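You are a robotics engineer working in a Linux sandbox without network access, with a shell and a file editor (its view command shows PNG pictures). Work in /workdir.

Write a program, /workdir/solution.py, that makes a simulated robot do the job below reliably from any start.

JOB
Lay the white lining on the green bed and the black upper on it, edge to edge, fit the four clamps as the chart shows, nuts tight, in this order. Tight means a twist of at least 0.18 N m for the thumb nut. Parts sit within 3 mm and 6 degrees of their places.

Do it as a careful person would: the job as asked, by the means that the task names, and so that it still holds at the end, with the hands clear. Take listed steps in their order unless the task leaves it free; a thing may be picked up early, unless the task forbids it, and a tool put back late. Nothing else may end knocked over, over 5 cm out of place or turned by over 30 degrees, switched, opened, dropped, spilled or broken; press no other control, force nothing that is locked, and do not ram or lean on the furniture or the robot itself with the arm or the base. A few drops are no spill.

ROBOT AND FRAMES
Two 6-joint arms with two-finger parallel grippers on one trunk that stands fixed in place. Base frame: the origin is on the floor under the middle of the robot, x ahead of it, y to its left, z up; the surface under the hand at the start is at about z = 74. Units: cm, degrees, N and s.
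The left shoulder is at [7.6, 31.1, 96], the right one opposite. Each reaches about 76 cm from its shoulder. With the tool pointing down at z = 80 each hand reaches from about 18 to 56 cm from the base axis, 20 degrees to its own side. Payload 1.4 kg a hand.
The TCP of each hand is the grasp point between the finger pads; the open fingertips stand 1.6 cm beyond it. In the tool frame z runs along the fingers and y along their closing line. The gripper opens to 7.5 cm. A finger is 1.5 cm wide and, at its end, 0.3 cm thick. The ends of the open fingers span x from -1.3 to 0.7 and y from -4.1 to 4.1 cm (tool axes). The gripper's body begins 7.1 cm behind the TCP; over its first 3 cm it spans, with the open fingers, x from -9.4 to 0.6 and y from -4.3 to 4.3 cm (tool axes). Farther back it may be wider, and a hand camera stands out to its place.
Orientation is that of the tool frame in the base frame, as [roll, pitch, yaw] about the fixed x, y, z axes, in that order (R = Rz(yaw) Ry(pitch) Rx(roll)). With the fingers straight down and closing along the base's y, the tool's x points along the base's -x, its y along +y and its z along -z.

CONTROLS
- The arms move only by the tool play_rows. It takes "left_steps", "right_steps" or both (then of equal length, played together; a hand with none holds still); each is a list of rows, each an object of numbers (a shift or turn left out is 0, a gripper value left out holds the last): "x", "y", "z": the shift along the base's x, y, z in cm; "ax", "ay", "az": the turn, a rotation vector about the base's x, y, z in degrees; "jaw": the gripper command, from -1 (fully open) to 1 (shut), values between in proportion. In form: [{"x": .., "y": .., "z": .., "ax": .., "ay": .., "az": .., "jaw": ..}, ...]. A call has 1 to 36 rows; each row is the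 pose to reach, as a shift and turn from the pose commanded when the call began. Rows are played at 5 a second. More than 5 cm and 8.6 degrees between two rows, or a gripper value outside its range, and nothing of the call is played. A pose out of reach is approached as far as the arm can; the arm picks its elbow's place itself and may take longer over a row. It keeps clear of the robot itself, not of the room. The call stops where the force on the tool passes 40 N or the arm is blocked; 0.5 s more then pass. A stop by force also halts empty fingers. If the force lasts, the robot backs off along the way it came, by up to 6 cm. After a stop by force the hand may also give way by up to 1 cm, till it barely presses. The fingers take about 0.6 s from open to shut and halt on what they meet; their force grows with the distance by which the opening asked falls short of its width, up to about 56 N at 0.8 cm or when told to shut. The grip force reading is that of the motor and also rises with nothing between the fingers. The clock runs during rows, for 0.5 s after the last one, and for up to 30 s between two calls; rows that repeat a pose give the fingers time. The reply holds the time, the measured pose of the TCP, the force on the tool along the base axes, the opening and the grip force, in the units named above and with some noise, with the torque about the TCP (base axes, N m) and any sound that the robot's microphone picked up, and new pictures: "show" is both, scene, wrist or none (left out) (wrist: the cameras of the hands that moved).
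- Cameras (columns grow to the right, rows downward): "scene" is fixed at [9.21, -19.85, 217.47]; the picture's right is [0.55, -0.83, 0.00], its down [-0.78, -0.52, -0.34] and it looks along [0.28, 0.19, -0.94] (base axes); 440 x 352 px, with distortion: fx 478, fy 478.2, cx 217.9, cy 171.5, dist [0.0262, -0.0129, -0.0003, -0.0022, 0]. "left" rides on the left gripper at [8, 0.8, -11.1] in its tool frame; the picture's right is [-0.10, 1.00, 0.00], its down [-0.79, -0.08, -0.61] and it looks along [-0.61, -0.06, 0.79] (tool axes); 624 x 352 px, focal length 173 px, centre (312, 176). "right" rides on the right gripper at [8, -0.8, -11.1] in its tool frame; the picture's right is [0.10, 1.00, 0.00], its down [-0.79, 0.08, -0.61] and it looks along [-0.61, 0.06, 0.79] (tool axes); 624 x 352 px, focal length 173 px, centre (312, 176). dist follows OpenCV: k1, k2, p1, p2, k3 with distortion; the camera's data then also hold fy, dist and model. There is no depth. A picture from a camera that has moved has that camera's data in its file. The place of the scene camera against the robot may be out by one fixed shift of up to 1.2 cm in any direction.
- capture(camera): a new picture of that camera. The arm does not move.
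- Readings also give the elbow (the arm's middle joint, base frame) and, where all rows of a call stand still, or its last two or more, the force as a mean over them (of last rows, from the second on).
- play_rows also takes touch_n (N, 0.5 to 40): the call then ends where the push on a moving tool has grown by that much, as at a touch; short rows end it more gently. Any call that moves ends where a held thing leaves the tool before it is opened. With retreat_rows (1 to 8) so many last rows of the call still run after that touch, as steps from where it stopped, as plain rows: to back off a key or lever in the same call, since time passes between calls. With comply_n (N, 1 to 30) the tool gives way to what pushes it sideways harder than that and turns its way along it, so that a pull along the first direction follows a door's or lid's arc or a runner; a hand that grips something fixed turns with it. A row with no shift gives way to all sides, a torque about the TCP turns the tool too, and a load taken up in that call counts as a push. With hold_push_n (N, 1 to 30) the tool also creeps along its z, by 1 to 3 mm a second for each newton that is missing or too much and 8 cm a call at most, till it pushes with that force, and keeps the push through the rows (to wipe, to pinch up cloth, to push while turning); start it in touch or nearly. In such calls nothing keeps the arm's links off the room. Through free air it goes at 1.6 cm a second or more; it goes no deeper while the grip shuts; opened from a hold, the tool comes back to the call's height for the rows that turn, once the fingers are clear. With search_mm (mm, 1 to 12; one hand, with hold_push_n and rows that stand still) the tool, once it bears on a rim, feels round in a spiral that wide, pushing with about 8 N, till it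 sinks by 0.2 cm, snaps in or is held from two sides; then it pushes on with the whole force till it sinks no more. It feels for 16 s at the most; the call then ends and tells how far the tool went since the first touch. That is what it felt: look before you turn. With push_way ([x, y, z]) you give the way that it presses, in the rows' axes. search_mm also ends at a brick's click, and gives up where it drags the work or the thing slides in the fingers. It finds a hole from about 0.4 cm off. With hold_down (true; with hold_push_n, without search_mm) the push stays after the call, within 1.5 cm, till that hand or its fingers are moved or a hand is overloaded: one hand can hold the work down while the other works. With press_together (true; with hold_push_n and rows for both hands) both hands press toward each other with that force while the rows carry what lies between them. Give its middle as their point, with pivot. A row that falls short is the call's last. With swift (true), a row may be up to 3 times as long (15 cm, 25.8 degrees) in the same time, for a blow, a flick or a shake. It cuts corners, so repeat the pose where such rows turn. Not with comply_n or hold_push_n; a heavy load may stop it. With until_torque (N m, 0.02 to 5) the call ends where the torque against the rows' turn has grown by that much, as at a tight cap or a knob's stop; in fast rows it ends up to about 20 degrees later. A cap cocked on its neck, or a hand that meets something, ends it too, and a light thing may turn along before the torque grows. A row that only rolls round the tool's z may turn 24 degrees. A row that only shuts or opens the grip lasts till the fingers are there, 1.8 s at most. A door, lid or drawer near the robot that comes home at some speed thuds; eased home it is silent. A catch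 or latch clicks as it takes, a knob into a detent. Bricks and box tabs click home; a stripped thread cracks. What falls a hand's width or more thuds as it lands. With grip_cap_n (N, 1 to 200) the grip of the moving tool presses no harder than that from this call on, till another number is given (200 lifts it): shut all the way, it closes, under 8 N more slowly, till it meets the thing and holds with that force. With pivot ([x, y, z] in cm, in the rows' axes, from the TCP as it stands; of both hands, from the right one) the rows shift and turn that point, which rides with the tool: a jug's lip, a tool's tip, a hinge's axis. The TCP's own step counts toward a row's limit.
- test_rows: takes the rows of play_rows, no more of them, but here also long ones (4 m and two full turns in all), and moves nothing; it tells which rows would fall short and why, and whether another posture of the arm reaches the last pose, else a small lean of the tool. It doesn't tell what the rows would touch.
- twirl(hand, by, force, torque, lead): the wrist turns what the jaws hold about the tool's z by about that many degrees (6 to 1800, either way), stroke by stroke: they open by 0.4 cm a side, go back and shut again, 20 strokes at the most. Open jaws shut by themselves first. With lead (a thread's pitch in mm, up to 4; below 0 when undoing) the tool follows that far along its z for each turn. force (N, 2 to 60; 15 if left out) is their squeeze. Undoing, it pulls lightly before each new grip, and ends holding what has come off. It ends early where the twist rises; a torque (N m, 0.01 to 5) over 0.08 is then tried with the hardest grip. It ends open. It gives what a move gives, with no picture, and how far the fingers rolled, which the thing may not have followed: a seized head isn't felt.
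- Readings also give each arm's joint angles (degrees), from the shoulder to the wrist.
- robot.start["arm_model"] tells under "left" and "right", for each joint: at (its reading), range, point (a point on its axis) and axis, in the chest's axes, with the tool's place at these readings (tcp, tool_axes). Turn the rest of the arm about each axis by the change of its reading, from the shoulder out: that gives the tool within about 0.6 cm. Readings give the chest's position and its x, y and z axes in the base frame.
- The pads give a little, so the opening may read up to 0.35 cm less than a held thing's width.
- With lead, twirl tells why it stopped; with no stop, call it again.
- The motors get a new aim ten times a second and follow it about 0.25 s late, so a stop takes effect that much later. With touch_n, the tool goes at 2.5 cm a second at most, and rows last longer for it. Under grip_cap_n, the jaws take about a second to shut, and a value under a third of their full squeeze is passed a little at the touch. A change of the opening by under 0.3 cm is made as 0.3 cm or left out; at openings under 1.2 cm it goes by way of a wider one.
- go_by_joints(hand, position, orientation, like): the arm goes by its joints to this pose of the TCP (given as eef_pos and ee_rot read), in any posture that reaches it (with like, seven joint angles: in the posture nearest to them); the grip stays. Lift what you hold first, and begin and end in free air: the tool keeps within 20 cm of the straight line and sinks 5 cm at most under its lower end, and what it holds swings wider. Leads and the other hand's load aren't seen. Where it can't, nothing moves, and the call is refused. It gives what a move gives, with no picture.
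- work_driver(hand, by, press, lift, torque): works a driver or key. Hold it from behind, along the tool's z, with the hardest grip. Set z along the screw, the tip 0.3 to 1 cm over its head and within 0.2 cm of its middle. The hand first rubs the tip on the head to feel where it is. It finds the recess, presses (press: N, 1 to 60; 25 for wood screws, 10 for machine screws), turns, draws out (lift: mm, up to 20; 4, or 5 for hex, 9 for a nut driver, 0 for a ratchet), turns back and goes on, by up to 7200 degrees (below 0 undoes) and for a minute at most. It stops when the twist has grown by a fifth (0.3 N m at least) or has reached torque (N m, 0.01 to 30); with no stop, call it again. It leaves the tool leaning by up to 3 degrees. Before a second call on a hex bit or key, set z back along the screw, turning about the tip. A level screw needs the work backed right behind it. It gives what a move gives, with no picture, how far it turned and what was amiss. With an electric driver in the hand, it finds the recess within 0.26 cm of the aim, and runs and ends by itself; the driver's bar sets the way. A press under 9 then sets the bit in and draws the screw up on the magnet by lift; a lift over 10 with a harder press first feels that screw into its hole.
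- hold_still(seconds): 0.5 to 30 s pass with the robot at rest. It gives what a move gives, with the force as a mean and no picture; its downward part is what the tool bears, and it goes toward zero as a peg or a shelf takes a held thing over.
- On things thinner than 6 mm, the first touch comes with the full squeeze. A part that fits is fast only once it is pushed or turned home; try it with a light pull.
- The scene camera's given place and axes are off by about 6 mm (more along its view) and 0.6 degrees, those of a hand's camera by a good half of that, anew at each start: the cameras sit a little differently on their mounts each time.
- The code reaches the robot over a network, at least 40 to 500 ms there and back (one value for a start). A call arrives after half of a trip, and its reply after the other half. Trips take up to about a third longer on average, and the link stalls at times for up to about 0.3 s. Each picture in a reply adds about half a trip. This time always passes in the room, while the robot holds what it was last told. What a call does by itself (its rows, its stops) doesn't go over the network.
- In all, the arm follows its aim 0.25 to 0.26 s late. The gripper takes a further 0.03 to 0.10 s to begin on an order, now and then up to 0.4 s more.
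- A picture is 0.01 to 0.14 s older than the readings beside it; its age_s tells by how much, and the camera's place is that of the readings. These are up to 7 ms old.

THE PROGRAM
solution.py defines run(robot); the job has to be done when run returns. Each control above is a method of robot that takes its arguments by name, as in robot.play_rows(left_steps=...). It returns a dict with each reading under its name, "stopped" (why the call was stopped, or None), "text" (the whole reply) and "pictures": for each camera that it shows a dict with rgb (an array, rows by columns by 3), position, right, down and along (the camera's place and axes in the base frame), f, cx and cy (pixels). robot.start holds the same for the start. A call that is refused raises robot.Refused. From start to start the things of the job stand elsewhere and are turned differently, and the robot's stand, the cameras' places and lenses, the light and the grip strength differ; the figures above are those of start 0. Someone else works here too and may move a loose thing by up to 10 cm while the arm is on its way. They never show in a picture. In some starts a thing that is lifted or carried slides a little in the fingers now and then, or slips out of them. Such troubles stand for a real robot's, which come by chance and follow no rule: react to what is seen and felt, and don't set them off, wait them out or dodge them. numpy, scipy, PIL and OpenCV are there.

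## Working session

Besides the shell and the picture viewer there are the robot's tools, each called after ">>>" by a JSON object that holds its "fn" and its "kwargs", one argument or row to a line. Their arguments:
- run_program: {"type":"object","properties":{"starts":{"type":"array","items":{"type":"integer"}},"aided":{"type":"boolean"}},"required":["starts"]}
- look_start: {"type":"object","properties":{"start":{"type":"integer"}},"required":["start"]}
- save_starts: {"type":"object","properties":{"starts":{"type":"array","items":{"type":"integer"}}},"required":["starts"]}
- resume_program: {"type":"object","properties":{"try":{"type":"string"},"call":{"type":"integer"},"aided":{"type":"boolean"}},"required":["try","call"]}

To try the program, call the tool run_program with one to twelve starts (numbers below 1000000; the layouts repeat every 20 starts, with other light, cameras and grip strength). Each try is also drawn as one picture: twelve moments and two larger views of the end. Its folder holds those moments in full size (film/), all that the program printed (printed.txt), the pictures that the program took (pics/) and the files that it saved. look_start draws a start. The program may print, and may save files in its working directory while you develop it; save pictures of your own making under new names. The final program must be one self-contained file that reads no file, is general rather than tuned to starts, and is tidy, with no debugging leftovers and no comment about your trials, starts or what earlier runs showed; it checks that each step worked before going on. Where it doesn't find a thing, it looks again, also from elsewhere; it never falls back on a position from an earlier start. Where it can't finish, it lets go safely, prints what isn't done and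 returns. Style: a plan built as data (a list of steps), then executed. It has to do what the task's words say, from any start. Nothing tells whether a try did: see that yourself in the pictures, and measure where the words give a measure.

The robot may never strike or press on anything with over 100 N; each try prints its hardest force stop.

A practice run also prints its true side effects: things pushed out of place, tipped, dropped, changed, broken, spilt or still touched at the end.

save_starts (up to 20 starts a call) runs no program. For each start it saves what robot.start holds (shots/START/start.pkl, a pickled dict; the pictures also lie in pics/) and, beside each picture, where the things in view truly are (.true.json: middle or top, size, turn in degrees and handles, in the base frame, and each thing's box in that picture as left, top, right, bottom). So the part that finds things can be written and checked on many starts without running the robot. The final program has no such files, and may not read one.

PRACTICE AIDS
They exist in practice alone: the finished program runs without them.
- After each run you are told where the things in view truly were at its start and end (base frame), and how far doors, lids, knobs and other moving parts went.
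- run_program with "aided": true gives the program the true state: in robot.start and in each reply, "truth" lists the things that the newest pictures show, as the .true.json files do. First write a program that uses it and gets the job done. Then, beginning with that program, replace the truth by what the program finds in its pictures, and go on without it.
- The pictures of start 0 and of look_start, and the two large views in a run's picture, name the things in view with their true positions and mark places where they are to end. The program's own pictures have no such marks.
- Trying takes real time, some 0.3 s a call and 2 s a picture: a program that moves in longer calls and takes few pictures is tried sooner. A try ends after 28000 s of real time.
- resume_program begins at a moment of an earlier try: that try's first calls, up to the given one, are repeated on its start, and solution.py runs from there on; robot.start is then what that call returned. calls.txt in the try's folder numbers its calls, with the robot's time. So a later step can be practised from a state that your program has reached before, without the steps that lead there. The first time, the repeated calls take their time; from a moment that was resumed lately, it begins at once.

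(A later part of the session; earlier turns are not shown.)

```bash
cd /workdir; ls; ls src dev; wc -l src/*; cat build.py
```

```text
__pycache__
build.py
dev
pics
runs
shots
solution.py
src
src_ctx5
start0
v
dev:
C49.npy
__pycache__
ba.pkl
ba.py
cl.sh
clampfit.py
e1.py
e10.py
e11.py
e2.py
e3.py
e4.py
e5.py
e6.py
e7.py
e8.py
e9.py
e_common.py
exp_base.py
fingers.py
fingers2.py
fric.py
geo0.py
hand.py
harness.py
kcal.py
kcal2.py
kin0.py
last.sh
layouts.py
lib.py
lib0.py
mont.py
resume.txt
studs.py
survey.py
t_app.py
t_chart.py
t_flat.py
t_parts.py
t_plan.py
t_plate.py
t_reach.py
t_shape.py
t_splay.py
t_tint.py
t_where.py
t_z.py
variant.txt
x1.py
x10.py
x11.py
x12.py
x13.py
x14.py
x15.py
x2.py
x3.py
x4.py
x5.py
x6.py
x7.py
x8.py
x9.py
xc.py
xp.py

src:
10_geometry.py
20_arm.py
30_vision.py
32_parts.py
40_motion.py
50_bench.py
60_cloth.py
70_parts.py
75_fitter.py
  210 src/10_geometry.py
  262 src/20_arm.py
  270 src/30_vision.py
  176 src/32_parts.py
  184 src/40_motion.py
  233 src/50_bench.py
  253 src/60_cloth.py
  136 src/70_parts.py
  241 src/75_fitter.py
 1965 total
import sys,glob
parts=sorted(glob.glob('/workdir/src/*.py'))
if len(sys.argv)>1 and sys.argv[1]!='final':
    parts=[p for p in parts if p.split('/')[-1]<sys.argv[1]]+sys.argv[2:]
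open('/workdir/solution.py','w').write(''.join(open(p).read() for p in parts))
```

```bash
cd /workdir; cat src/00*.py src/10_geometry.py src/20_arm.py
```

```text
"""Loads a stitching pallet: lining, upper, four finger clamps, four thumb nuts.

The arms read their own pose wrongly by degrees, so each arm is calibrated as it works, from
what its hand camera sees of the pallet and of its own fingers. Lengths are in cm and angles in
radians, except where a name says otherwise. A pose is a 4 x 4 matrix; a place is (x, y, yaw).
"""
import cv2
import numpy as np
from scipy import ndimage, spatial

DEG = np.pi / 180
UP = np.array([0.0, 0.0, 1.0])
SIDES = ("left", "right")


# ---------------------------------------------------------------- geometry

def turn(vector):
    return cv2.Rodrigues(np.asarray(vector, float))[0]


def turn_vector(rotation):
    return cv2.Rodrigues(np.ascontiguousarray(rotation))[0].ravel()


def pose(position, rotation=np.eye(3)):
    result = np.eye(4)
    result[:3, :3] = rotation
    result[:3, 3] = position
    return result


def inverse(frame):
    return pose(-frame[:3, :3].T @ frame[:3, 3], frame[:3, :3].T)


def apply(frame, points):
    return np.asarray(points, float) @ frame[:3, :3].T + frame[:3, 3]


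def nudged(frame, step):
    """The frame shifted by step[:3] and turned about its own origin by step[3:], in world axes."""
    return pose(frame[:3, 3] + step[:3], turn(step[3:]) @ frame[:3, :3])


def shifted(frame, shift):
    return pose(frame[:3, 3] + shift, frame[:3, :3])


def difference(goal, frame):
    """The step for which nudged(frame, step) is the goal."""
    return np.r_[goal[:3, 3] - frame[:3, 3], turn_vector(goal[:3, :3] @ frame[:3, :3].T)]


def flat_pose(place, z):
    return pose([place[0], place[1], z], turn([0, 0, place[2]]))


def place_of(frame):
    return np.array([frame[0, 3], frame[1, 3], np.arctan2(frame[1, 0], frame[0, 0])])


def tool_pose(position, yaw, pitch=0.0, roll=0.0):
    """Fingers down, the hand camera looking toward yaw; pitch swings the tips that way too."""
    rotation = turn([0, 0, yaw]) @ turn([0, -pitch, 0]) @ turn([roll, 0, 0])
    return pose(position, rotation @ np.diag([-1.0, 1.0, -1.0]))


def yaw_of(tool):
    return np.arctan2(-tool[0, 1], tool[1, 1])


def wrapped(angle):
    return (angle + np.pi) % (2 * np.pi) - np.pi


def unit(vectors):
    return vectors / np.maximum(np.linalg.norm(vectors, axis=-1, keepdims=True), 1e-9)


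def cross(a, b):
    return np.stack([a[..., 1] * b[..., 2] - a[..., 2] * b[..., 1],
                     a[..., 2] * b[..., 0] - a[..., 0] * b[..., 2],
                     a[..., 0] * b[..., 1] - a[..., 1] * b[..., 0]], -1)


def at_height(points, z):
    return np.column_stack([points, np.full(len(points), z)])


def mirrored(half):
    """A closed polygon, counterclockwise, from its half on the +y side given from -x on."""
    half = np.array(half, float)
    other = half * [1, -1]
    return np.vstack([other, half[::-1][half[::-1, 1] > 0]])


def circle(radius, count=24):
    angles = np.arange(count) * 2 * np.pi / count
    return radius * np.column_stack([np.cos(angles), np.sin(angles)])


def prism(polygon, low, high):
    return np.vstack([at_height(polygon, low), at_height(polygon, high)])


def along_edges(polygon, spacing, corner_gap=0.0):
    """Evenly spaced points on a closed polygon with their tangents, but none at sharp corners."""
    polygon = np.asarray(polygon, float)
    sides = np.roll(polygon, -1, 0) - polygon
    ends = np.r_[0, np.cumsum(np.linalg.norm(sides, axis=1))]
    count = max(int(ends[-1] / spacing), 4)
    runs = (np.arange(count) + 0.5) * ends[-1] / count
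    index = np.searchsorted(ends, runs) - 1
    tangents = unit(sides)
    points = polygon[index] + tangents[index] * (runs - ends[index])[:, None]
    keep = np.ones(count, bool)
    for corner in polygon[(tangents * np.roll(tangents, 1, 0)).sum(1) < 0.7]:
        keep &= np.linalg.norm(points - corner, axis=1) >= corner_gap
    return points[keep], tangents[index][keep]


def depth_inside(polygon, points):
    """Signed distance of each point from the polygon's outline, positive inside."""
    contour = np.asarray(polygon, np.float32)
    return np.array([cv2.pointPolygonTest(contour, (float(p[0]), float(p[1])), True)
                     for p in points])


# ---------------------------------------------------------------- shapes of the things

TABLE_Z = 74.0
PLATE_Z = TABLE_Z + 0.77
BED_Z = TABLE_Z + 1.1
STUD_TOP_Z = PLATE_Z + 2.3

# In the pallet's frame, x from the toe to the heel. A cloth in its place has the same frame.
PLATE = mirrored([(-12.12, 15.13), (11.77, 15.13)])
BED = mirrored([
    (-10.10, 0.00), (-10.06, 1.28), (-9.93, 2.54), (-9.62, 3.77), (-9.33, 4.33), (-9.02, 4.89),
    (-8.60, 5.37), (-8.16, 5.83), (-7.14, 6.59), (-6.02, 7.21), (-4.83, 7.69), (-3.60, 8.08),
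    (-1.75, 8.64), (0.13, 9.06), (2.64, 9.63), (5.78, 10.35), (9.54, 11.22), (10.02, 8.55),
    (10.48, 5.93), (10.71, 4.64), (10.74, 3.32)])
CLOTH = mirrored([
    (-9.87, 0.00), (-9.84, 1.25), (-9.72, 2.49), (-9.45, 3.71), (-9.19, 4.29), (-8.85, 4.82),
    (-8.44, 5.31), (-7.98, 5.74), (-6.95, 6.48), (-5.84, 7.08), (-4.66, 7.54), (-3.46, 7.91),
    (-1.66, 8.45), (0.17, 8.86), (2.61, 9.38), (5.65, 10.06), (9.31, 10.91), (9.65, 8.94),
    (10.05, 6.75), (10.36, 5.45), (10.50, 4.55), (10.45, 3.66), (10.22, 2.83), (9.86, 2.08),
    (9.37, 1.41), (8.70, 0.94), (7.95, 0.58), (7.12, 0.38), (6.24, 0.36), (4.93, 0.56),
    (3.65, 0.93), (2.37, 1.36), (1.48, 1.59), (1.00, 1.61), (0.53, 1.52), (0.11, 1.26),
    (-0.18, 0.88), (-0.36, 0.45), (-0.41, 0.00)])
# Each seat is the place of a clamp: its stud, and the way that its nose points.
SEATS = [(x, side * y, -side * yaw * DEG)
         for x, y, yaw in ((-8.75, 8.0, 52.2), (3.1, 11.3, 79.0)) for side in (1, -1)]
PIN_BEHIND_STUD = 2.2
BRACKETS = mirrored([(-1.2, 17.5), (1.6, 17.5)])

# One finger's silhouette as its camera sees it: x and z in the tool frame, y from the pad.
FINGER = np.array([(-4.656, 0.202, -3.255), (-0.580, -0.020, 1.370), (0.565, 0.056, 1.689),
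                   (0.703, 0.265, 1.543), (0.717, 0.736, -1.177), (0.735, 2.396, -5.205)])
TIP = 1.6
FINGERTIPS = pose([0.3, 0, TIP])
FULL_GAP = 7.5


def hand_points(gap):
    """Points all over the hand's outside, in the tool frame, closer together at the fingers."""
    finger = np.array([(0.7, 2.7, -5.4), (0.7, 0.75, -1.2), (0.7, 0.3, 1.65), (-0.6, 0.3, 1.5),
                       (-4.7, 1.3, -3.3), (-9.6, 2.7, -5.4)]) + [0, gap / 2, 0]
    edges = [np.linspace(*finger[k:k + 2], count) for k, count in enumerate((2, 4, 3, 7, 3))]
    body = [(-9.4, 4.6, -7), (0.6, 4.6, -7), (-9, 4.6, -12), (-12.5, 4, -15.5), (-12.5, 4, -22),
            (10.3, 1.8, -12.3), (8.8, 1.8, -10.8), (9.6, 0, -11.5), (5, 2, -9)]
    half = np.vstack(edges + [body])
    return np.vstack([half, half * [1, -1, 1]])


class Kind:
    """The shape of a clamp or a nut: convex solids on z = 0, round the hole for the stud."""

    def __init__(self, name, solids, holes, width, channel):
        self.name, self.solids, self.width, self.channel = name, solids, width, channel
        self.corners = np.vstack(solids)
        self.height = self.corners[:, 2].max()
        self.half_length = self.corners[:, 0].max()
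        self.holes = at_height(holes, self.height)


class Cloth:
    """A layer of the shoe, with the channels that show it on the table and on the bed.

    Let go, it springs a little toward the heel. The lining can still be slid into place then.
    """

    def __init__(self, name, thickness, on_table, on_bed, spring, allowed_miss):
        self.name, self.thickness, self.on_table, self.on_bed = name, thickness, on_table, on_bed
        self.spring, self.allowed_miss = spring, allowed_miss


LINING = Cloth("lining", 0.2, "warm", "pale", 0.2, 0.6)
UPPER = Cloth("upper", 0.3, "dark", "dark", 0.2, 0.2)
CLAMP = Kind("clamp", [prism(mirrored([(-3.2, 1.1), (1.2, 1.1)]), 0, 1.6),
                       prism(mirrored([(-3.2, 1.1), (1.2, 1.1), (3.0, 0.68)]), 0.83, 1.6)],
             [(0, 0), (-PIN_BEHIND_STUD, 0)], 2.2, "red")
NUT = Kind("nut", [np.vstack([prism(circle(1.26), 0.12, 1.28), prism(circle(1.14), 0, 1.4)])],
           [(0, 0)], 2.5, "brass")
# The chart stands behind the pallet and leans back; its frame is at the middle of its foot.
CHART_HALF_WIDTH, CHART_DEPTH, CHART_LEAN = 21.0, 19.3, 30 * DEG
CHART_FACE = np.array([np.sin(CHART_LEAN), 0, np.cos(CHART_LEAN)])
CHART = np.array([point + [0, y, 0] for y in (-CHART_HALF_WIDTH, CHART_HALF_WIDTH)
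                  for point in (np.zeros(3), 30.6 * CHART_FACE, np.array([CHART_DEPTH, 0, 0]))])


# ---------------------------------------------------------------- arms

JOINTS = [0, 1, 3, 4, 5, 6]
FRICTION_LAG = np.array([0.22, 0.92, 0.50, 0.48, 0.48, 0.38]) * DEG
LAG_SCATTER = 0.18 * DEG
JOINT_STIFFNESS = np.array([8000.0] * 3 + [1000.0] * 3)
SHOULDER_STIFFNESS = 5000.0
TRUNK = np.array([17.1, 44.0, 86.0])
# Errors of an arm: joint zeros, place and turn of its base and of its camera, play, sag.
ZERO, BASE, MOUNT, PLAY, SAG = (slice(0, 6), slice(6, 12), slice(12, 18), slice(18, 24),
                                slice(24, 27))
ERROR_SPREAD = np.r_[np.array([2.0, 0.8, 0.8, 3.0, 3.0, 3.0]) * DEG,
                     [3.5, 3.5, 1.2], np.array([0.7, 0.7, 4.0]) * DEG,
                     [0.3] * 3, [0.35 * DEG] * 3, [0.08 * DEG] * 6, [0.3 * DEG] * 3]
USUAL_ERRORS = np.r_[np.zeros(18), np.array([-0.12, -0.04, 0, -0.03, -0.08, -0.03]) * DEG,
                     np.zeros(3)]


def read_tool(reply, side):
    roll, pitch, yaw = np.array(reply[side + "_ee_rot"]) * DEG
    rotation = turn([0, 0, yaw]) @ turn([0, pitch, 0]) @ turn([roll, 0, 0])
    return pose(reply[side + "_eef_pos"], rotation)


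def nearest_rotation(columns):
    left, _, right = np.linalg.svd(np.column_stack(columns))
    return left @ right


def read_camera(picture):
    axes = nearest_rotation([picture["right"], picture["down"], picture["along"]])
    return pose(picture["position"], axes)


class Arm:
    """One arm's kinematics, both as its motors read them and as the pictures show them to be."""

    def __init__(self, start, side):
        model = start["arm_model"][side]
        chest = pose(start["chest position"], nearest_rotation(start["chest axes"]))
        self.side = side
        self.sign = 1 if side == "left" else -1
        self.reference = np.array(model["at"])[JOINTS] * DEG
        self.limits = np.array(model["range"])[JOINTS] * DEG
        self.points = apply(chest, np.array(model["point"])[JOINTS])
        self.axes = unit(np.array(model["axis"])[JOINTS] @ chest[:3, :3].T)
        self.reference_tool = chest @ pose(model["tcp"], nearest_rotation(model["tool_axes"]))
        self.mount = inverse(read_tool(start, side)) @ read_camera(start["pictures"][side])
        self.measure_links()
        self.errors = USUAL_ERRORS.copy()
        self.covariance = np.diag(ERROR_SPREAD ** 2)
        self.sightings = []
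        self.finger_sightings = []
        self.lose_aim(start)

    def measure_links(self):
        """The links of the upright arm, as height + 1j * reach, and the TCP from the wrist."""
        tool, points, _ = self.chain(np.array([0, 0, 0, 0, 90, 0]) * DEG)
        wrist = np.r_[points[5, :2], points[4, 2]]
        steps = np.diff(np.vstack([points[:4], wrist]), axis=0)
        self.links = steps[:, 2] + 1j * steps[:, 0]
        self.wrist_to_tcp = -apply(inverse(tool), wrist)

    def read(self, reply):
        self.read_pose = read_tool(reply, self.side)
        joints = np.array(reply[self.side + "_joint angles"])[JOINTS] * DEG
        self.joints = self.solve(self.read_pose, joints, self.chain)[0]
        self.set_aim(self.aim)
        self.gap = reply[self.side + "_finger_gap"]
        self.grip = reply[self.side + "_grip_force"]
        self.force = np.array(reply.get(self.side + "_mean force")
                              or reply[self.side + "_contact_force"])
        self.moment = np.array(reply[self.side + "_moment"])

    def lose_aim(self, reply):
        """The robot has set the commanded pose itself, somewhere near the pose that is read."""
        self.aim = read_tool(reply, self.side)
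        self.aim_doubt = np.full(6, (0.5 * DEG) ** 2)
        self.read(reply)

    def give(self, force):
        """How far below what it touches the hand has to aim, here, to press with this force."""
        return force * self.radius(self.aim[:3, 3]) ** 2 / SHOULDER_STIFFNESS

    def follow_push(self, force):
        """The robot has lowered the commanded pose till the tool presses with this force."""
        below = self.read_pose[2, 3] - self.aim[2, 3]
        self.set_aim(shifted(self.aim, UP * (below - self.give(force + 3))))
        self.aim_doubt = np.maximum(self.aim_doubt, (1.0 * DEG) ** 2)

    def set_aim(self, aim):
        self.aim = aim
        self.lag = self.solve(aim, self.joints, self.chain)[0] - self.joints
        self.play = np.clip(self.lag / (0.5 * self.friction(self.joints)), -1, 1)

    def infer_aim(self, runs):
        """After these last runs through free air, the joints trail the aim by their friction."""
        gain = (np.abs(runs) > DEG) * self.aim_doubt / (self.aim_doubt + LAG_SCATTER ** 2)
        lag = self.lag + gain * (np.sign(runs) * self.friction(self.joints) - self.lag)
        self.aim_doubt = (1 - gain) * self.aim_doubt + (0.04 * DEG) ** 2
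        self.set_aim(self.chain(self.joints + lag)[0])

    def margin(self, joints):
        """How far the joints are from the nearest end of their ranges."""
        return np.minimum(joints - self.limits[:, 0], self.limits[:, 1] - joints).min(-1)

    def chain(self, joints):
        """The tool's pose as the motors would read it, with each joint's point and axis."""
        rotation, shift = np.eye(3), np.zeros(3)
        points, axes = np.empty((6, 3)), np.empty((6, 3))
        for k, (point, axis) in enumerate(zip(self.points, self.axes)):
            points[k], axes[k] = rotation @ point + shift, rotation @ axis
            rotation = rotation @ turn(axis * (joints[k] - self.reference[k]))
            shift = points[k] - rotation @ point
        return pose(shift, rotation) @ self.reference_tool, points, axes

    def sag_loads(self, joints):
        """About how far out the weights lie from the three pitch joints, less the usual."""
        upper = np.sin(joints[1])
        fore = np.sin(joints[1] + joints[2])
        hand = np.sin(joints[1] + joints[2] + joints[3])
        return np.array([upper + 0.7 * fore + 0.3 * hand - 1.1, fore + 0.4 * hand - 0.8, hand])

    def friction(self, joints):
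        """By how much each joint trails its aim as it slides; the shoulder's load adds to it."""
        return FRICTION_LAG * [1, max(1 + self.sag_loads(joints)[0] / 1.1, 0.3), 1, 1, 1, 1]

    def true_chain(self, joints, play=np.zeros(6)):
        true_joints = joints + self.errors[ZERO] + self.errors[PLAY] * play
        true_joints[1:4] += self.errors[SAG] * self.sag_loads(joints)
        tool, points, axes = self.chain(true_joints)
        base = self.base
        return base @ tool, apply(base, points), axes @ base[:3, :3].T

    @property
    def base(self):
        foot = pose(self.points[0])
        return nudged(foot, self.errors[BASE]) @ inverse(foot)

    @property
    def tool(self):
        return self.true_chain(self.joints, self.play)[0]

    @property
    def true_mount(self):
        return nudged(self.mount, self.errors[MOUNT])

    def solve(self, goal, joints, chain=None):
        """The joint readings for a pose of the tool, and whether they reach it."""
        chain = chain or self.true_chain
        joints = joints.copy()
        scale = np.array([1, 1, 1, 20, 20, 20.0])
        for _ in range(30):
            tool, points, axes = chain(joints)
            miss = difference(goal, tool) * scale
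            if np.abs(miss).max() < 2e-3:
                return joints, True
            slopes = np.hstack([cross(axes, tool[:3, 3] - points), axes]) * scale
            step = np.linalg.solve(slopes @ slopes.T + 0.05 * np.eye(6), slopes @ miss)
            joints += step * min(1.0, 0.4 / np.abs(step).max())
        return joints, False

    def bearing(self, position):
        """The direction from the shoulder to this position."""
        return np.arctan2(position[1] - self.points[0, 1], position[0] - self.points[0, 0])

    def radius(self, position):
        return np.hypot(*(position[:2] - self.points[0, :2]))

    def postures(self, tools):
        """Joint readings for any number of poses, without play and sag; nan where too far."""
        tools = inverse(self.base) @ tools
        across, along = tools[..., :3, 0], tools[..., :3, 2]
        wrist = tools[..., :3, 3] - tools[..., :3, :3] @ self.wrist_to_tcp - self.points[0]
        outward = unit(wrist * [1, 1, 0])
        hinge = cross(UP, outward)
        pitch = np.arctan2((along * outward).sum(-1), along[..., 2]) % (2 * np.pi)
        shoulder, upper, fore, link = self.links
        reach = (wrist[..., 2] + 1j * (wrist * outward).sum(-1)
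                 - shoulder - link * np.exp(1j * pitch))
        cosine = (abs(reach) ** 2 - abs(upper) ** 2 - abs(fore) ** 2) / abs(2 * upper * fore)
        elbow = np.arccos(np.clip(cosine, -1, 1)) - np.angle(fore)
        lift = np.angle(reach / (upper + fore * np.exp(1j * elbow)))
        unrolled = np.cos(pitch)[..., None] * outward - np.sin(pitch)[..., None] * UP
        roll = np.arctan2((cross(unrolled, across) * along).sum(-1), (unrolled * across).sum(-1))
        joints = [-self.sign * np.arctan2(outward[..., 1], outward[..., 0]), lift, elbow,
                  pitch - lift - elbow, np.arccos(-self.sign * (along * hinge).sum(-1)),
                  -self.sign * roll]
        return np.where(cosine[..., None] < 0.97, np.stack(joints, -1) - self.errors[ZERO], np.nan)

    def reaches(self, tools, gap=4.5, spare=3 * DEG):
        """Which of the poses lie within the joints' ranges and keep the hand off the trunk."""
        joints = self.postures(tools).reshape(-1, 6)
        good = self.margin(joints) > spare
        hand = np.tile(apply(self.reference_tool, hand_points(gap)), (good.sum(), 1, 1))
        for k in range(5, -1, -1):
            angles = (joints[good, k] - self.reference[k])[:, None, None]
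            arms = hand - self.points[k]
            across = cross(self.axes[k], arms)
            hand += np.sin(angles) * across + (1 - np.cos(angles)) * cross(self.axes[k], across)
        good[good] = (np.abs(hand) > TRUNK).any(2).all(1)
        return good.reshape(tools.shape[:-2])

    def strain(self, tools):
        """0 for easy poses, more near a straight elbow or a joint's end; inf out of reach."""
        joints = self.postures(tools)
        strain = (np.clip(2.6 - joints[..., 2] / (17 * DEG), 0, 1)
                  + np.clip(1.4 - self.margin(joints) / (9 * DEG), 0, 1))
        return np.where(self.reaches(tools), strain, np.inf)

    def leaned(self, tool, angle):
        """The pose with its fingers swung away from the shoulder."""
        bearing = self.bearing(tool[:3, 3])
        return nudged(tool, angle * np.array([0, 0, 0, np.sin(bearing), -np.cos(bearing), 0]))

    def eased(self, tool):
        """The pose, leaned as far as the arm needs to reach it."""
        for angle in np.arange(0, 61, 5) * DEG:
            if self.reaches(self.leaned(tool, angle)):
                return self.leaned(tool, angle)
        raise Trouble("the %s arm can't reach %s" % (self.side, tool[:3, 3].round()))

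    def camera_model(self, joints, play):
        """The camera's pose, its slopes by the errors, and the scatter that they don't explain."""
        tool, points, axes = self.true_chain(joints, play)
        camera = tool @ self.true_mount
        by_joint = np.hstack([cross(axes, camera[:3, 3] - points), axes]).T
        slopes = np.zeros((6, len(self.errors)))
        slopes[:, ZERO] = by_joint
        slopes[:, BASE] = np.eye(6)
        slopes[:3, 9:12] = cross(np.eye(3), camera[:3, 3] - points[0]).T
        slopes[:, MOUNT] = np.kron(np.eye(2), tool[:3, :3])
        slopes[:, PLAY] = by_joint * play
        slopes[:, SAG] = by_joint[:, 1:4] * self.sag_loads(joints)
        scatter = (by_joint @ by_joint.T * (0.08 * DEG) ** 2
                   + np.diag([0.02 ** 2] * 3 + [(0.04 * DEG) ** 2] * 3))
        return camera, slopes, scatter

    def expected_camera(self):
        camera, slopes, scatter = self.camera_model(self.joints, self.play)
        return camera, slopes @ self.covariance @ slopes.T + scatter

    def calibrate(self):
        """Finds the errors that best explain all sightings of the pallet and of the fingers."""
        for _ in range(4):
            normal = np.diag(ERROR_SPREAD ** -2.0)
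            pull = normal @ (USUAL_ERRORS - self.errors)
            for mount, weight in self.finger_sightings:
                normal[MOUNT, MOUNT] += weight
                pull[MOUNT] += weight @ difference(mount, self.true_mount)
            for joints, play, seen, information in self.sightings:
                camera, slopes, scatter = self.camera_model(joints, play)
                weight = information @ np.linalg.inv(np.eye(6) + scatter @ information)
                miss = difference(seen, camera)
                if len(self.sightings) > 4:
                    weight = weight / (1 + miss @ weight @ miss / 30)
                normal += slopes.T @ weight @ slopes
                pull += slopes.T @ weight @ miss
            self.covariance = np.linalg.inv(normal)
            self.errors = self.errors + self.covariance @ pullcat: 'src/00*.py': No such file or directory
```

```bash
cd /workdir; cat src/40_motion.py src/50_bench.py
```

```text
# ---------------------------------------------------------------- motion

MOST_ROWS = 36
WRIST, LEVEL_WRIST = [3, 4, 5], [0, 3, 5]


class Trouble(Exception):
    """A step can't be carried out."""


def jaw_for(gap):
    return float(np.clip(1 - 2 * gap / FULL_GAP, -1, 1))


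def row_to(aim, start, gap):
    step = difference(aim, start) / np.r_[1, 1, 1, DEG, DEG, DEG]
    row = dict(zip(("x", "y", "z", "ax", "ay", "az"), map(float, step)))
    return row if gap is None else dict(row, jaw=jaw_for(gap))


def between(first, last, stride, swing=7 * DEG):
    """Poses on the straight way from first (left out) to last."""
    step = difference(last, first)
    count = int(np.ceil(max(np.linalg.norm(step[:3]) / stride,
                            np.linalg.norm(step[3:]) / swing, 1)))
    return [nudged(first, step * (k + 1) / count) for k in range(count)]


class Rig:
    """Both arms, moved in true poses."""

    def __init__(self, robot):
        self.robot = robot
        self.arms = {side: Arm(robot.start, side) for side in SIDES}
        self.reply = robot.start

    def read(self, reply, disturbed=()):
        self.reply = reply
        for arm in self.arms.values():
            if arm in disturbed:
                arm.lose_aim(reply)
            else:
                arm.read(reply)

    def play(self, tracks, gap=None, hold=0, show="none", **options):
        """Plays for each arm a list of aims, as its motors read them. True if all were reached."""
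        length = max(len(aims) for aims in tracks.values()) + hold
        tracks = {arm: aims + aims[-1:] * (length - len(aims)) for arm, aims in tracks.items()}
        for first in range(0, length, MOST_ROWS):
            for arm, aims in tracks.items():
                options[arm.side + "_steps"] = [
                    row_to(aim, arm.aim, gap) for aim in aims[first:first + MOST_ROWS]]
                arm.aim = aims[:first + MOST_ROWS][-1]
            last = first + MOST_ROWS >= length
            reply = self.robot.play_rows(show=show if last else "none", **options)
            short = bool(reply["stopped"]) or "out of reach" in reply["text"]
            self.read(reply, tracks if short else ())
            if short:
                return False
            if "hold_push_n" in options:
                for arm in tracks:
                    arm.follow_push(options["hold_push_n"])
        return True

    def route(self, arm, goals, stride, swift=False):
        """Aims that lead through the goals on straight lines, each ahead by its joints' lag.

        Also gives how far each joint runs after its last reversal.
        """
        joints, lag, last = arm.joints, arm.lag, arm.tool
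        aims, runs = [arm.aim], np.zeros(6)
        for goal in goals:
            for tool in between(last, goal, stride, (22 if swift else 7) * DEG):
                ahead, reached = arm.solve(tool, joints)
                if not reached or arm.margin(ahead) < DEG:
                    raise Trouble("the %s arm can't reach %s" % (arm.side, tool[:3, 3].round()))
                step = ahead - joints
                runs = np.where(runs * step > 0, runs + step, step)
                wanted = np.sign(step) * arm.friction(ahead)
                stuck = (np.abs(runs) < 0.6 * DEG) & (lag * wanted > wanted ** 2)
                share = np.clip(np.abs(runs) / (0.12 * DEG), 0, 1) * ~stuck
                lag = lag + share * (wanted - lag)
                joints = ahead
                aim = arm.chain(joints + lag)[0]
                aims += between(aims[-1], aim, 4.9, (25 if swift else 8.4) * DEG)
            last = goal
        return aims[1:], runs

    def go_both(self, goals, stride=3.5, pressing=False, hold=1, **options):
        routes = {arm: self.route(arm, poses, stride, options.get("swift", False))
                  for arm, poses in goals.items()}
        arrived = self.play({arm: aims for arm, (aims, _) in routes.items()}, hold=hold, **options)
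        if arrived and not pressing:
            for arm, (_, runs) in routes.items():
                arm.infer_aim(runs)
        return arrived

    def go(self, arm, *goals, **options):
        return self.go_both({arm: goals}, **options)

    def trim(self, arm, goal, held=np.eye(4), joints=WRIST, within=0.07, tries=5, **options):
        """Sets a frame on the hand over its goal with three light joints; the rest stay stuck."""
        for attempt in range(tries + 1):
            tool, points, axes = arm.true_chain(arm.joints, arm.play)
            frame = tool @ held
            miss = difference(goal, frame)[[0, 1, 5]]
            if np.hypot(*miss[:2]) < within and abs(miss[2]) < within / 9:
                return True
            if attempt == tries:
                return False
            slopes = np.hstack([cross(axes, frame[:3, 3] - points), axes])[:, [0, 1, 5]]
            step = np.zeros(6)
            step[joints] = np.linalg.solve(slopes[joints].T, miss)
            step *= np.linalg.norm(slopes * [1, 1, 9], axis=1) * np.abs(step) > 0.6 * within
            way = np.sign(step)
            slack = np.maximum(arm.friction(arm.joints) - way * arm.lag, 0)
            aim = arm.chain(arm.joints + arm.lag + step + way * slack)[0]
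            self.play({arm: between(arm.aim, aim, 0.6)}, **options)

    def tap(self, arm, goal, held):
        """Lifts a frame on the hand a little and sets it down on its goal, as finely as can be.

        The shoulder alone lifts and lowers it, so its way is known. Meanwhile the wrist's joints
        run up to their angles, always from the same side, so their friction is always the same.
        """
        tool, points, axes = arm.true_chain(arm.joints, arm.play)
        frame = tool @ held
        slopes = np.hstack([cross(axes, frame[:3, 3] - points), axes])[:, [0, 1, 2, 5]]
        joints, friction = arm.joints.copy(), arm.friction(arm.joints)
        joints[[1] + WRIST] += np.linalg.solve(slopes[[1] + WRIST].T,
                                               difference(goal, frame)[[0, 1, 2, 5]])
        lever = -slopes[1, 2]
        up = -friction[1] - 0.4 * DEG - 0.4 / lever
        down = friction[1] + max(0.5 / lever, 0.75 * DEG)
        joints[WRIST] += friction[WRIST]
        aims = [np.r_[arm.joints[0], joints[1] + up, arm.joints[2:]]]
        for shoulder, wrist in ((up, -2.4), (up, -2.4), (up, -1.2), (up, 0), (0, 0),
                                (down / 2, 0), (down, 0)):
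            aims.append(joints + np.r_[0, shoulder, 0, [wrist * DEG] * 3])
        self.play({arm: [arm.chain(aim)[0] for aim in aims]}, swift=True)

    def press(self, arm, goal, force, stride=0.6, **options):
        """Lowers the hand onto something at the goal, and makes its joints push straight down."""
        aims = self.route(arm, [shifted(goal, -0.25 * UP)], stride)[0]
        joints = arm.solve(aims[-1], arm.joints, arm.chain)[0]
        tool, points, axes = arm.chain(joints)
        levers = cross(axes, (tool @ FINGERTIPS)[:3, 3] - points) @ UP
        aims += between(tool, arm.chain(joints - force * levers / JOINT_STIFFNESS)[0], stride)
        return self.play({arm: aims}, hold=1, **options)

    def stay(self, arm, **options):
        return self.play({arm: [arm.aim]}, **options)

    def relax(self, arm, gap=None):
        """Takes back the push of a hand that leans on something; then its fingers may open."""
        self.play({arm: between(arm.aim, arm.read_pose, 0.7)})
        if gap is not None:
            self.stay(arm, hold=1, gap=gap)

    def open_slowly(self, arm, gap, rows):
        steps = [{"jaw": jaw_for(part)} for part in np.linspace(arm.gap, gap, rows + 1)[1:]]
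        self.read(self.robot.play_rows(**{arm.side + "_steps": steps}))

    def view(self, arm):
        picture = self.reply["pictures"].get(arm.side)
        if picture is None:
            picture = self.robot.capture(camera=arm.side)["pictures"][arm.side]
        return View(picture, *arm.expected_camera(), arm.true_mount, arm.gap)

    def see_fingers(self, arm, view):
        """Learns from the fingers in this view where the camera sits on the hand."""
        world = view.camera, view.covariance
        view.camera, view.covariance = arm.true_mount, arm.covariance[MOUNT, MOUNT]
        fingers = Body(np.eye(4), finger_outline(arm.gap), "dark", masked=False)
        reaches = (3, 2.5) if arm.finger_sightings else (12, 8, 4, 2.5)
        mount, information = fit(view, [fingers], reaches)
        view.camera, view.covariance = world
        if fingers.match > 0.7:
            floor = np.diag([0.04 ** 2] * 3 + [(0.3 * DEG) ** 2] * 3)
            weight = information @ np.linalg.inv(np.eye(6) + floor @ information)
            arm.finger_sightings.append((mount, weight))
            arm.calibrate()


# ---------------------------------------------------------------- the bench

# Places of the hand from the middle of its own shoulder line: x, y outward, z, yaw outward, pitch.
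LOOKOUTS = [(30, 19, 96, 0, 0), (36, 19, 100, -30, 10), (28, 24, 100, -50, 15),
            (38, 30, 100, 30, 15)]
PARK = (27, 45, 96, 0, 0)
# The same in the pallet's frame.
PALLET_VIEWS = [(0, 10, 90, -10, 0), (-3, 8, 84, -80, 0), (3, 11, 82, -110, 0),
                (-4, -4, 84, -120, 15), (-9, 7, 82, -40, 0), (-6, -3, 83, 45, 15)]


def stance(arm, x, y, z, yaw, pitch):
    return tool_pose([x, arm.sign * y, z], arm.sign * yaw * DEG, pitch * DEG)


class Bench:
    """What is known of the things on the table, and the looks and ways that rest on it."""

    def __init__(self, rig):
        self.rig = rig
        self.arms = list(rig.arms.values())
        self.pallet = self.chart = None
        self.bare_spots = []
        self.laid = []
        self.loose = []
        self.fitted = []
        self.held = {}

    def seat(self, index, z):
        return self.pallet @ flat_pose(SEATS[index], z)

    def floor(self, point):
        """The height of what a part stands on at this place."""
        local = apply(inverse(self.pallet), point)
        for polygon, z in ((BED, BED_Z + 0.5), (PLATE, PLATE_Z)):
            if depth_inside(polygon, [local])[0] > 0:
                return z
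        return TABLE_Z

    def fitted_solids(self):
        return [apply(self.seat(index, PLATE_Z + CLAMP.height * (kind is NUT)), kind.corners)
                for kind, index in self.fitted]

    def obstacles(self, apart_from=None):
        """The convex things on the table, each as its corners."""
        solids = self.fitted_solids() + [apply(part.frame, part.kind.corners)
                                         for part in self.loose if part is not apart_from]
        if self.chart is not None:
            solids.append(apply(self.chart, CHART))
        if self.pallet is not None:
            solids += [apply(self.pallet, prism(polygon, TABLE_Z - 1, top)) for polygon, top in
                       ((PLATE, PLATE_Z), (BRACKETS, PLATE_Z), (BED, BED_Z + 0.65))]
            solids += [apply(self.seat(index, PLATE_Z), prism(circle(0.3, 8) - [x, 0], 0, top))
                       for index in range(len(SEATS))
                       for x, top in ((0, STUD_TOP_Z - PLATE_Z), (PIN_BEHIND_STUD, 1.7))]
        return solids

    def clearance(self, frames, points, apart_from=None, floors=None):
        """For each frame, how near these points of it come to anything; 3 or more counts as 3.

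        Given the floor that each frame stands on, only what rises above that floor counts.
        """
        world = points @ frames[:, :3, :3].transpose(0, 2, 1) + frames[:, None, :3, 3]
        gaps = np.full(world.shape[:2], 3.0)
        if floors is None:
            gaps, floors = np.minimum(gaps, world[..., 2] - TABLE_Z), np.zeros(len(frames))
        for solid in self.obstacles(apart_from):
            near = ((world > solid.min(0) - 3) & (world < solid.max(0) + 3)).all(-1)
            near[solid[:, 2].max() < floors + 0.3] = False
            if near.any():
                faces = spatial.ConvexHull(solid).equations
                outside = (world[near] @ faces[:, :3].T + faces[:, 3]).max(1)
                gaps[near] = np.minimum(gaps[near], outside)
        return gaps.min(1)

    def way(self, arm, goal):
        """Poses that lead to the goal through free air, by joints, drawn back where needed."""
        def drawn_back(tool):
            shoulder = arm.points[0] * [1, 1, 0]
            outward = (tool[:3, 3] - shoulder) * [1, 1, 0]
            position = shoulder + outward * np.clip(arm.radius(tool[:3, 3]), 26, 38) / arm.radius(
                tool[:3, 3]) + UP * max(tool[2, 3], 84)
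            return arm.eased(tool_pose(position, yaw_of(tool)))

        start, points = arm.tool, hand_points(arm.gap)
        if arm in self.held:
            kind, held = self.held[arm]
            points = np.vstack([points, apply(held, kind.corners)])
        needed = min(1.5, self.clearance(np.array([start, goal]), points).min() - 0.3)
        for stops in ([], [shifted(start, 2 * UP), shifted(goal, 2 * UP)], [drawn_back(goal)],
                      [drawn_back(start)], [drawn_back(start), drawn_back(goal)]):
            joints = np.vstack([arm.joints, arm.postures(np.array(stops + [goal]))])
            if not (arm.margin(joints[1:]) > DEG).all():
                continue
            poses = [arm.true_chain(between_joints)[0] for first, last in zip(joints, joints[1:])
                     for between_joints in np.linspace(
                         first, last, 2 + int(np.abs(last - first).max() / (7 * DEG)))[1:]]
            poses[-1] = goal
            close_set = [tool for first, last in zip([start] + poses, poses)
                         for tool in between(first, last, 1.0)]
            if self.clearance(np.array(close_set), points).min() > needed:
                return poses
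        raise Trouble("the %s arm finds no free way to %s" % (arm.side, goal[:3, 3].round()))

    def travel(self, arm, goal, **options):
        """Takes one hand to a goal, with the other out of its way."""
        goals = {arm: goal}
        for other in self.arms:
            park = stance(other, *PARK)
            if other is not arm and np.linalg.norm(difference(park, other.tool)[:3]) > 8:
                self.travel_both({other: park})
        self.travel_both(goals, **options)

    def travel_both(self, goals, **options):
        for _ in range(3):
            if self.rig.go_both({arm: self.way(arm, goal) for arm, goal in goals.items()},
                                stride=4.5, **options):
                return
        raise Trouble("a hand is stopped on its way: %s" % self.rig.reply["stopped"])

    def landmarks(self, covered):
        return [Body(self.pallet @ pose(BED_Z * UP), BED_OUTLINE, "green",
                     check=green_beside(-1) if covered else None),
                Body(self.pallet @ pose(PLATE_Z * UP), PLATE_OUTLINE, "steel")]

    def look(self, arm, view=None, covered=False, pressing=False):
        """A view from where the hand is. What it shows of the pallet calibrates a free arm."""
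        view = view or self.rig.view(arm)
        if self.chart is not None:
            view.hide(apply(self.chart, CHART))
        if pressing:
            view.covariance = view.covariance + np.diag([0.15 ** 2] * 3 + [(0.4 * DEG) ** 2] * 3)
        marks = self.landmarks(covered or bool(self.laid))
        expected = view.camera, view.covariance
        if len(arm.sightings) < 3:
            fit(view, marks[:1], (10, 6, 4))
            view.covariance = expected[1]
        seen, information = fit(view, marks, (4, 3, 2.5))
        matched = sum(mark.matched for mark in marks)
        if matched <= max(15, 0.6 * sum(mark.good.sum() for mark in marks)):
            view.camera, view.covariance = expected
        elif not pressing:
            arm.sightings.append((arm.joints, arm.play, seen, information))
            arm.calibrate()
        return view

    def sight_bed(self, arm):
        """The view from here and the bed's pose in it, by the arm's own readings; or None."""
        self.rig.see_fingers(arm, self.rig.view(arm))
        view = self.rig.view(arm)
        place = find_flat(view, view.tint("green"), BED, BED_Z, view.tool[:2, 3], 40)
        if place is not None:
            bed = Body(flat_pose(place, BED_Z), BED_OUTLINE, "green",
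                       np.r_[3, 3, 2, 5 * DEG, 5 * DEG, 10 * DEG])
            fit(view, [bed], (12, 8, 5, 3), move_camera=False)
            if bed.match > 0.7 and bed.matched > 50:
                return view, bed.frame

    def find_pallet(self):
        """Finds the pallet with both hands. From then on all poses are as the pallet has them."""
        for lookout in LOOKOUTS:
            self.travel_both({arm: stance(arm, *lookout) for arm in self.arms},
                             gap=FULL_GAP, show="wrist")
            sights = {arm: self.sight_bed(arm) for arm in self.arms}
            if all(sights.values()):
                break
        else:
            raise Trouble("the pallet isn't in sight")
        first, second = (bed for _, bed in sights.values())
        self.pallet = flat_pose(place_of(nudged(first, difference(second, first) / 2)), 0)
        for arm, (view, bed) in sights.items():
            view.camera = self.pallet @ pose(BED_Z * UP) @ inverse(bed) @ view.camera
            self.look(arm, view)

    def calibrate(self, arm):
        """Looks at the bare pallet from postures like those of the work to come."""
        for view in PALLET_VIEWS:
            goal = arm.eased(self.pallet @ stance(arm, *view))
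            self.travel(arm, goal, gap=FULL_GAP, show="wrist")
            if len(arm.finger_sightings) < 4:
                self.rig.see_fingers(arm, self.rig.view(arm))
            self.look(arm)
        if len(arm.sightings) < 4:
            raise Trouble("the %s hand doesn't see the pallet clearly" % arm.side)

    def overlook(self, attempt=0):
        """A view of the far half of the table from each hand; other attempts look from elsewhere."""
        aside, yaw = [(25, 0), (32, 15), (18, -15)][attempt % 3]
        self.travel_both({arm: arm.eased(shifted(stance(arm, 42, aside, 97, yaw, 25),
                                                 [0, self.pallet[1, 3], 0]))
                          for arm in self.arms}, gap=FULL_GAP, show="wrist")
        return [self.look(arm) for arm in self.arms]

    def find_chart(self):
        for attempt in range(3):
            self.chart = find_chart(self.overlook(attempt), self.pallet)
            if self.chart is not None:
                return
        raise Trouble("the chart isn't in sight")

    def notice(self, view):
        """Brings the list of loose parts up to date with what this view shows."""
        for solid in self.fitted_solids():
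            view.hide(solid)
        found = [part for kind in (CLAMP, NUT) for part in find_parts(view, kind, self.floor)
                 if part.sure or not any(part.is_at(spot, 3) for spot in self.bare_spots)]
        for known in self.loose:
            twins = [part for part in found
                     if part.kind is known.kind and part.is_at(known.position, 2.5)]
            if not twins:
                if not known.in_plain_sight(view):
                    found.append(known)
            elif known.sure and not twins[0].sure:
                found[found.index(twins[0])] = known
        self.loose = found

    def forget(self, position):
        """Notes that what looked like a part from afar is none."""
        self.bare_spots.append(position)
        self.loose = [part for part in self.loose if part.sure or not part.is_at(position, 3)]

    def search(self, attempt):
        """Looks over the far and the near half of the table for loose parts."""
        for view in self.overlook(attempt):
            self.notice(view)
        if attempt:
            self.bare_spots = []
            lookout = LOOKOUTS[attempt % len(LOOKOUTS)]
            self.travel_both({arm: stance(arm, *lookout) for arm in self.arms}, show="wrist")
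            for arm in self.arms:
                self.notice(self.look(arm))
```

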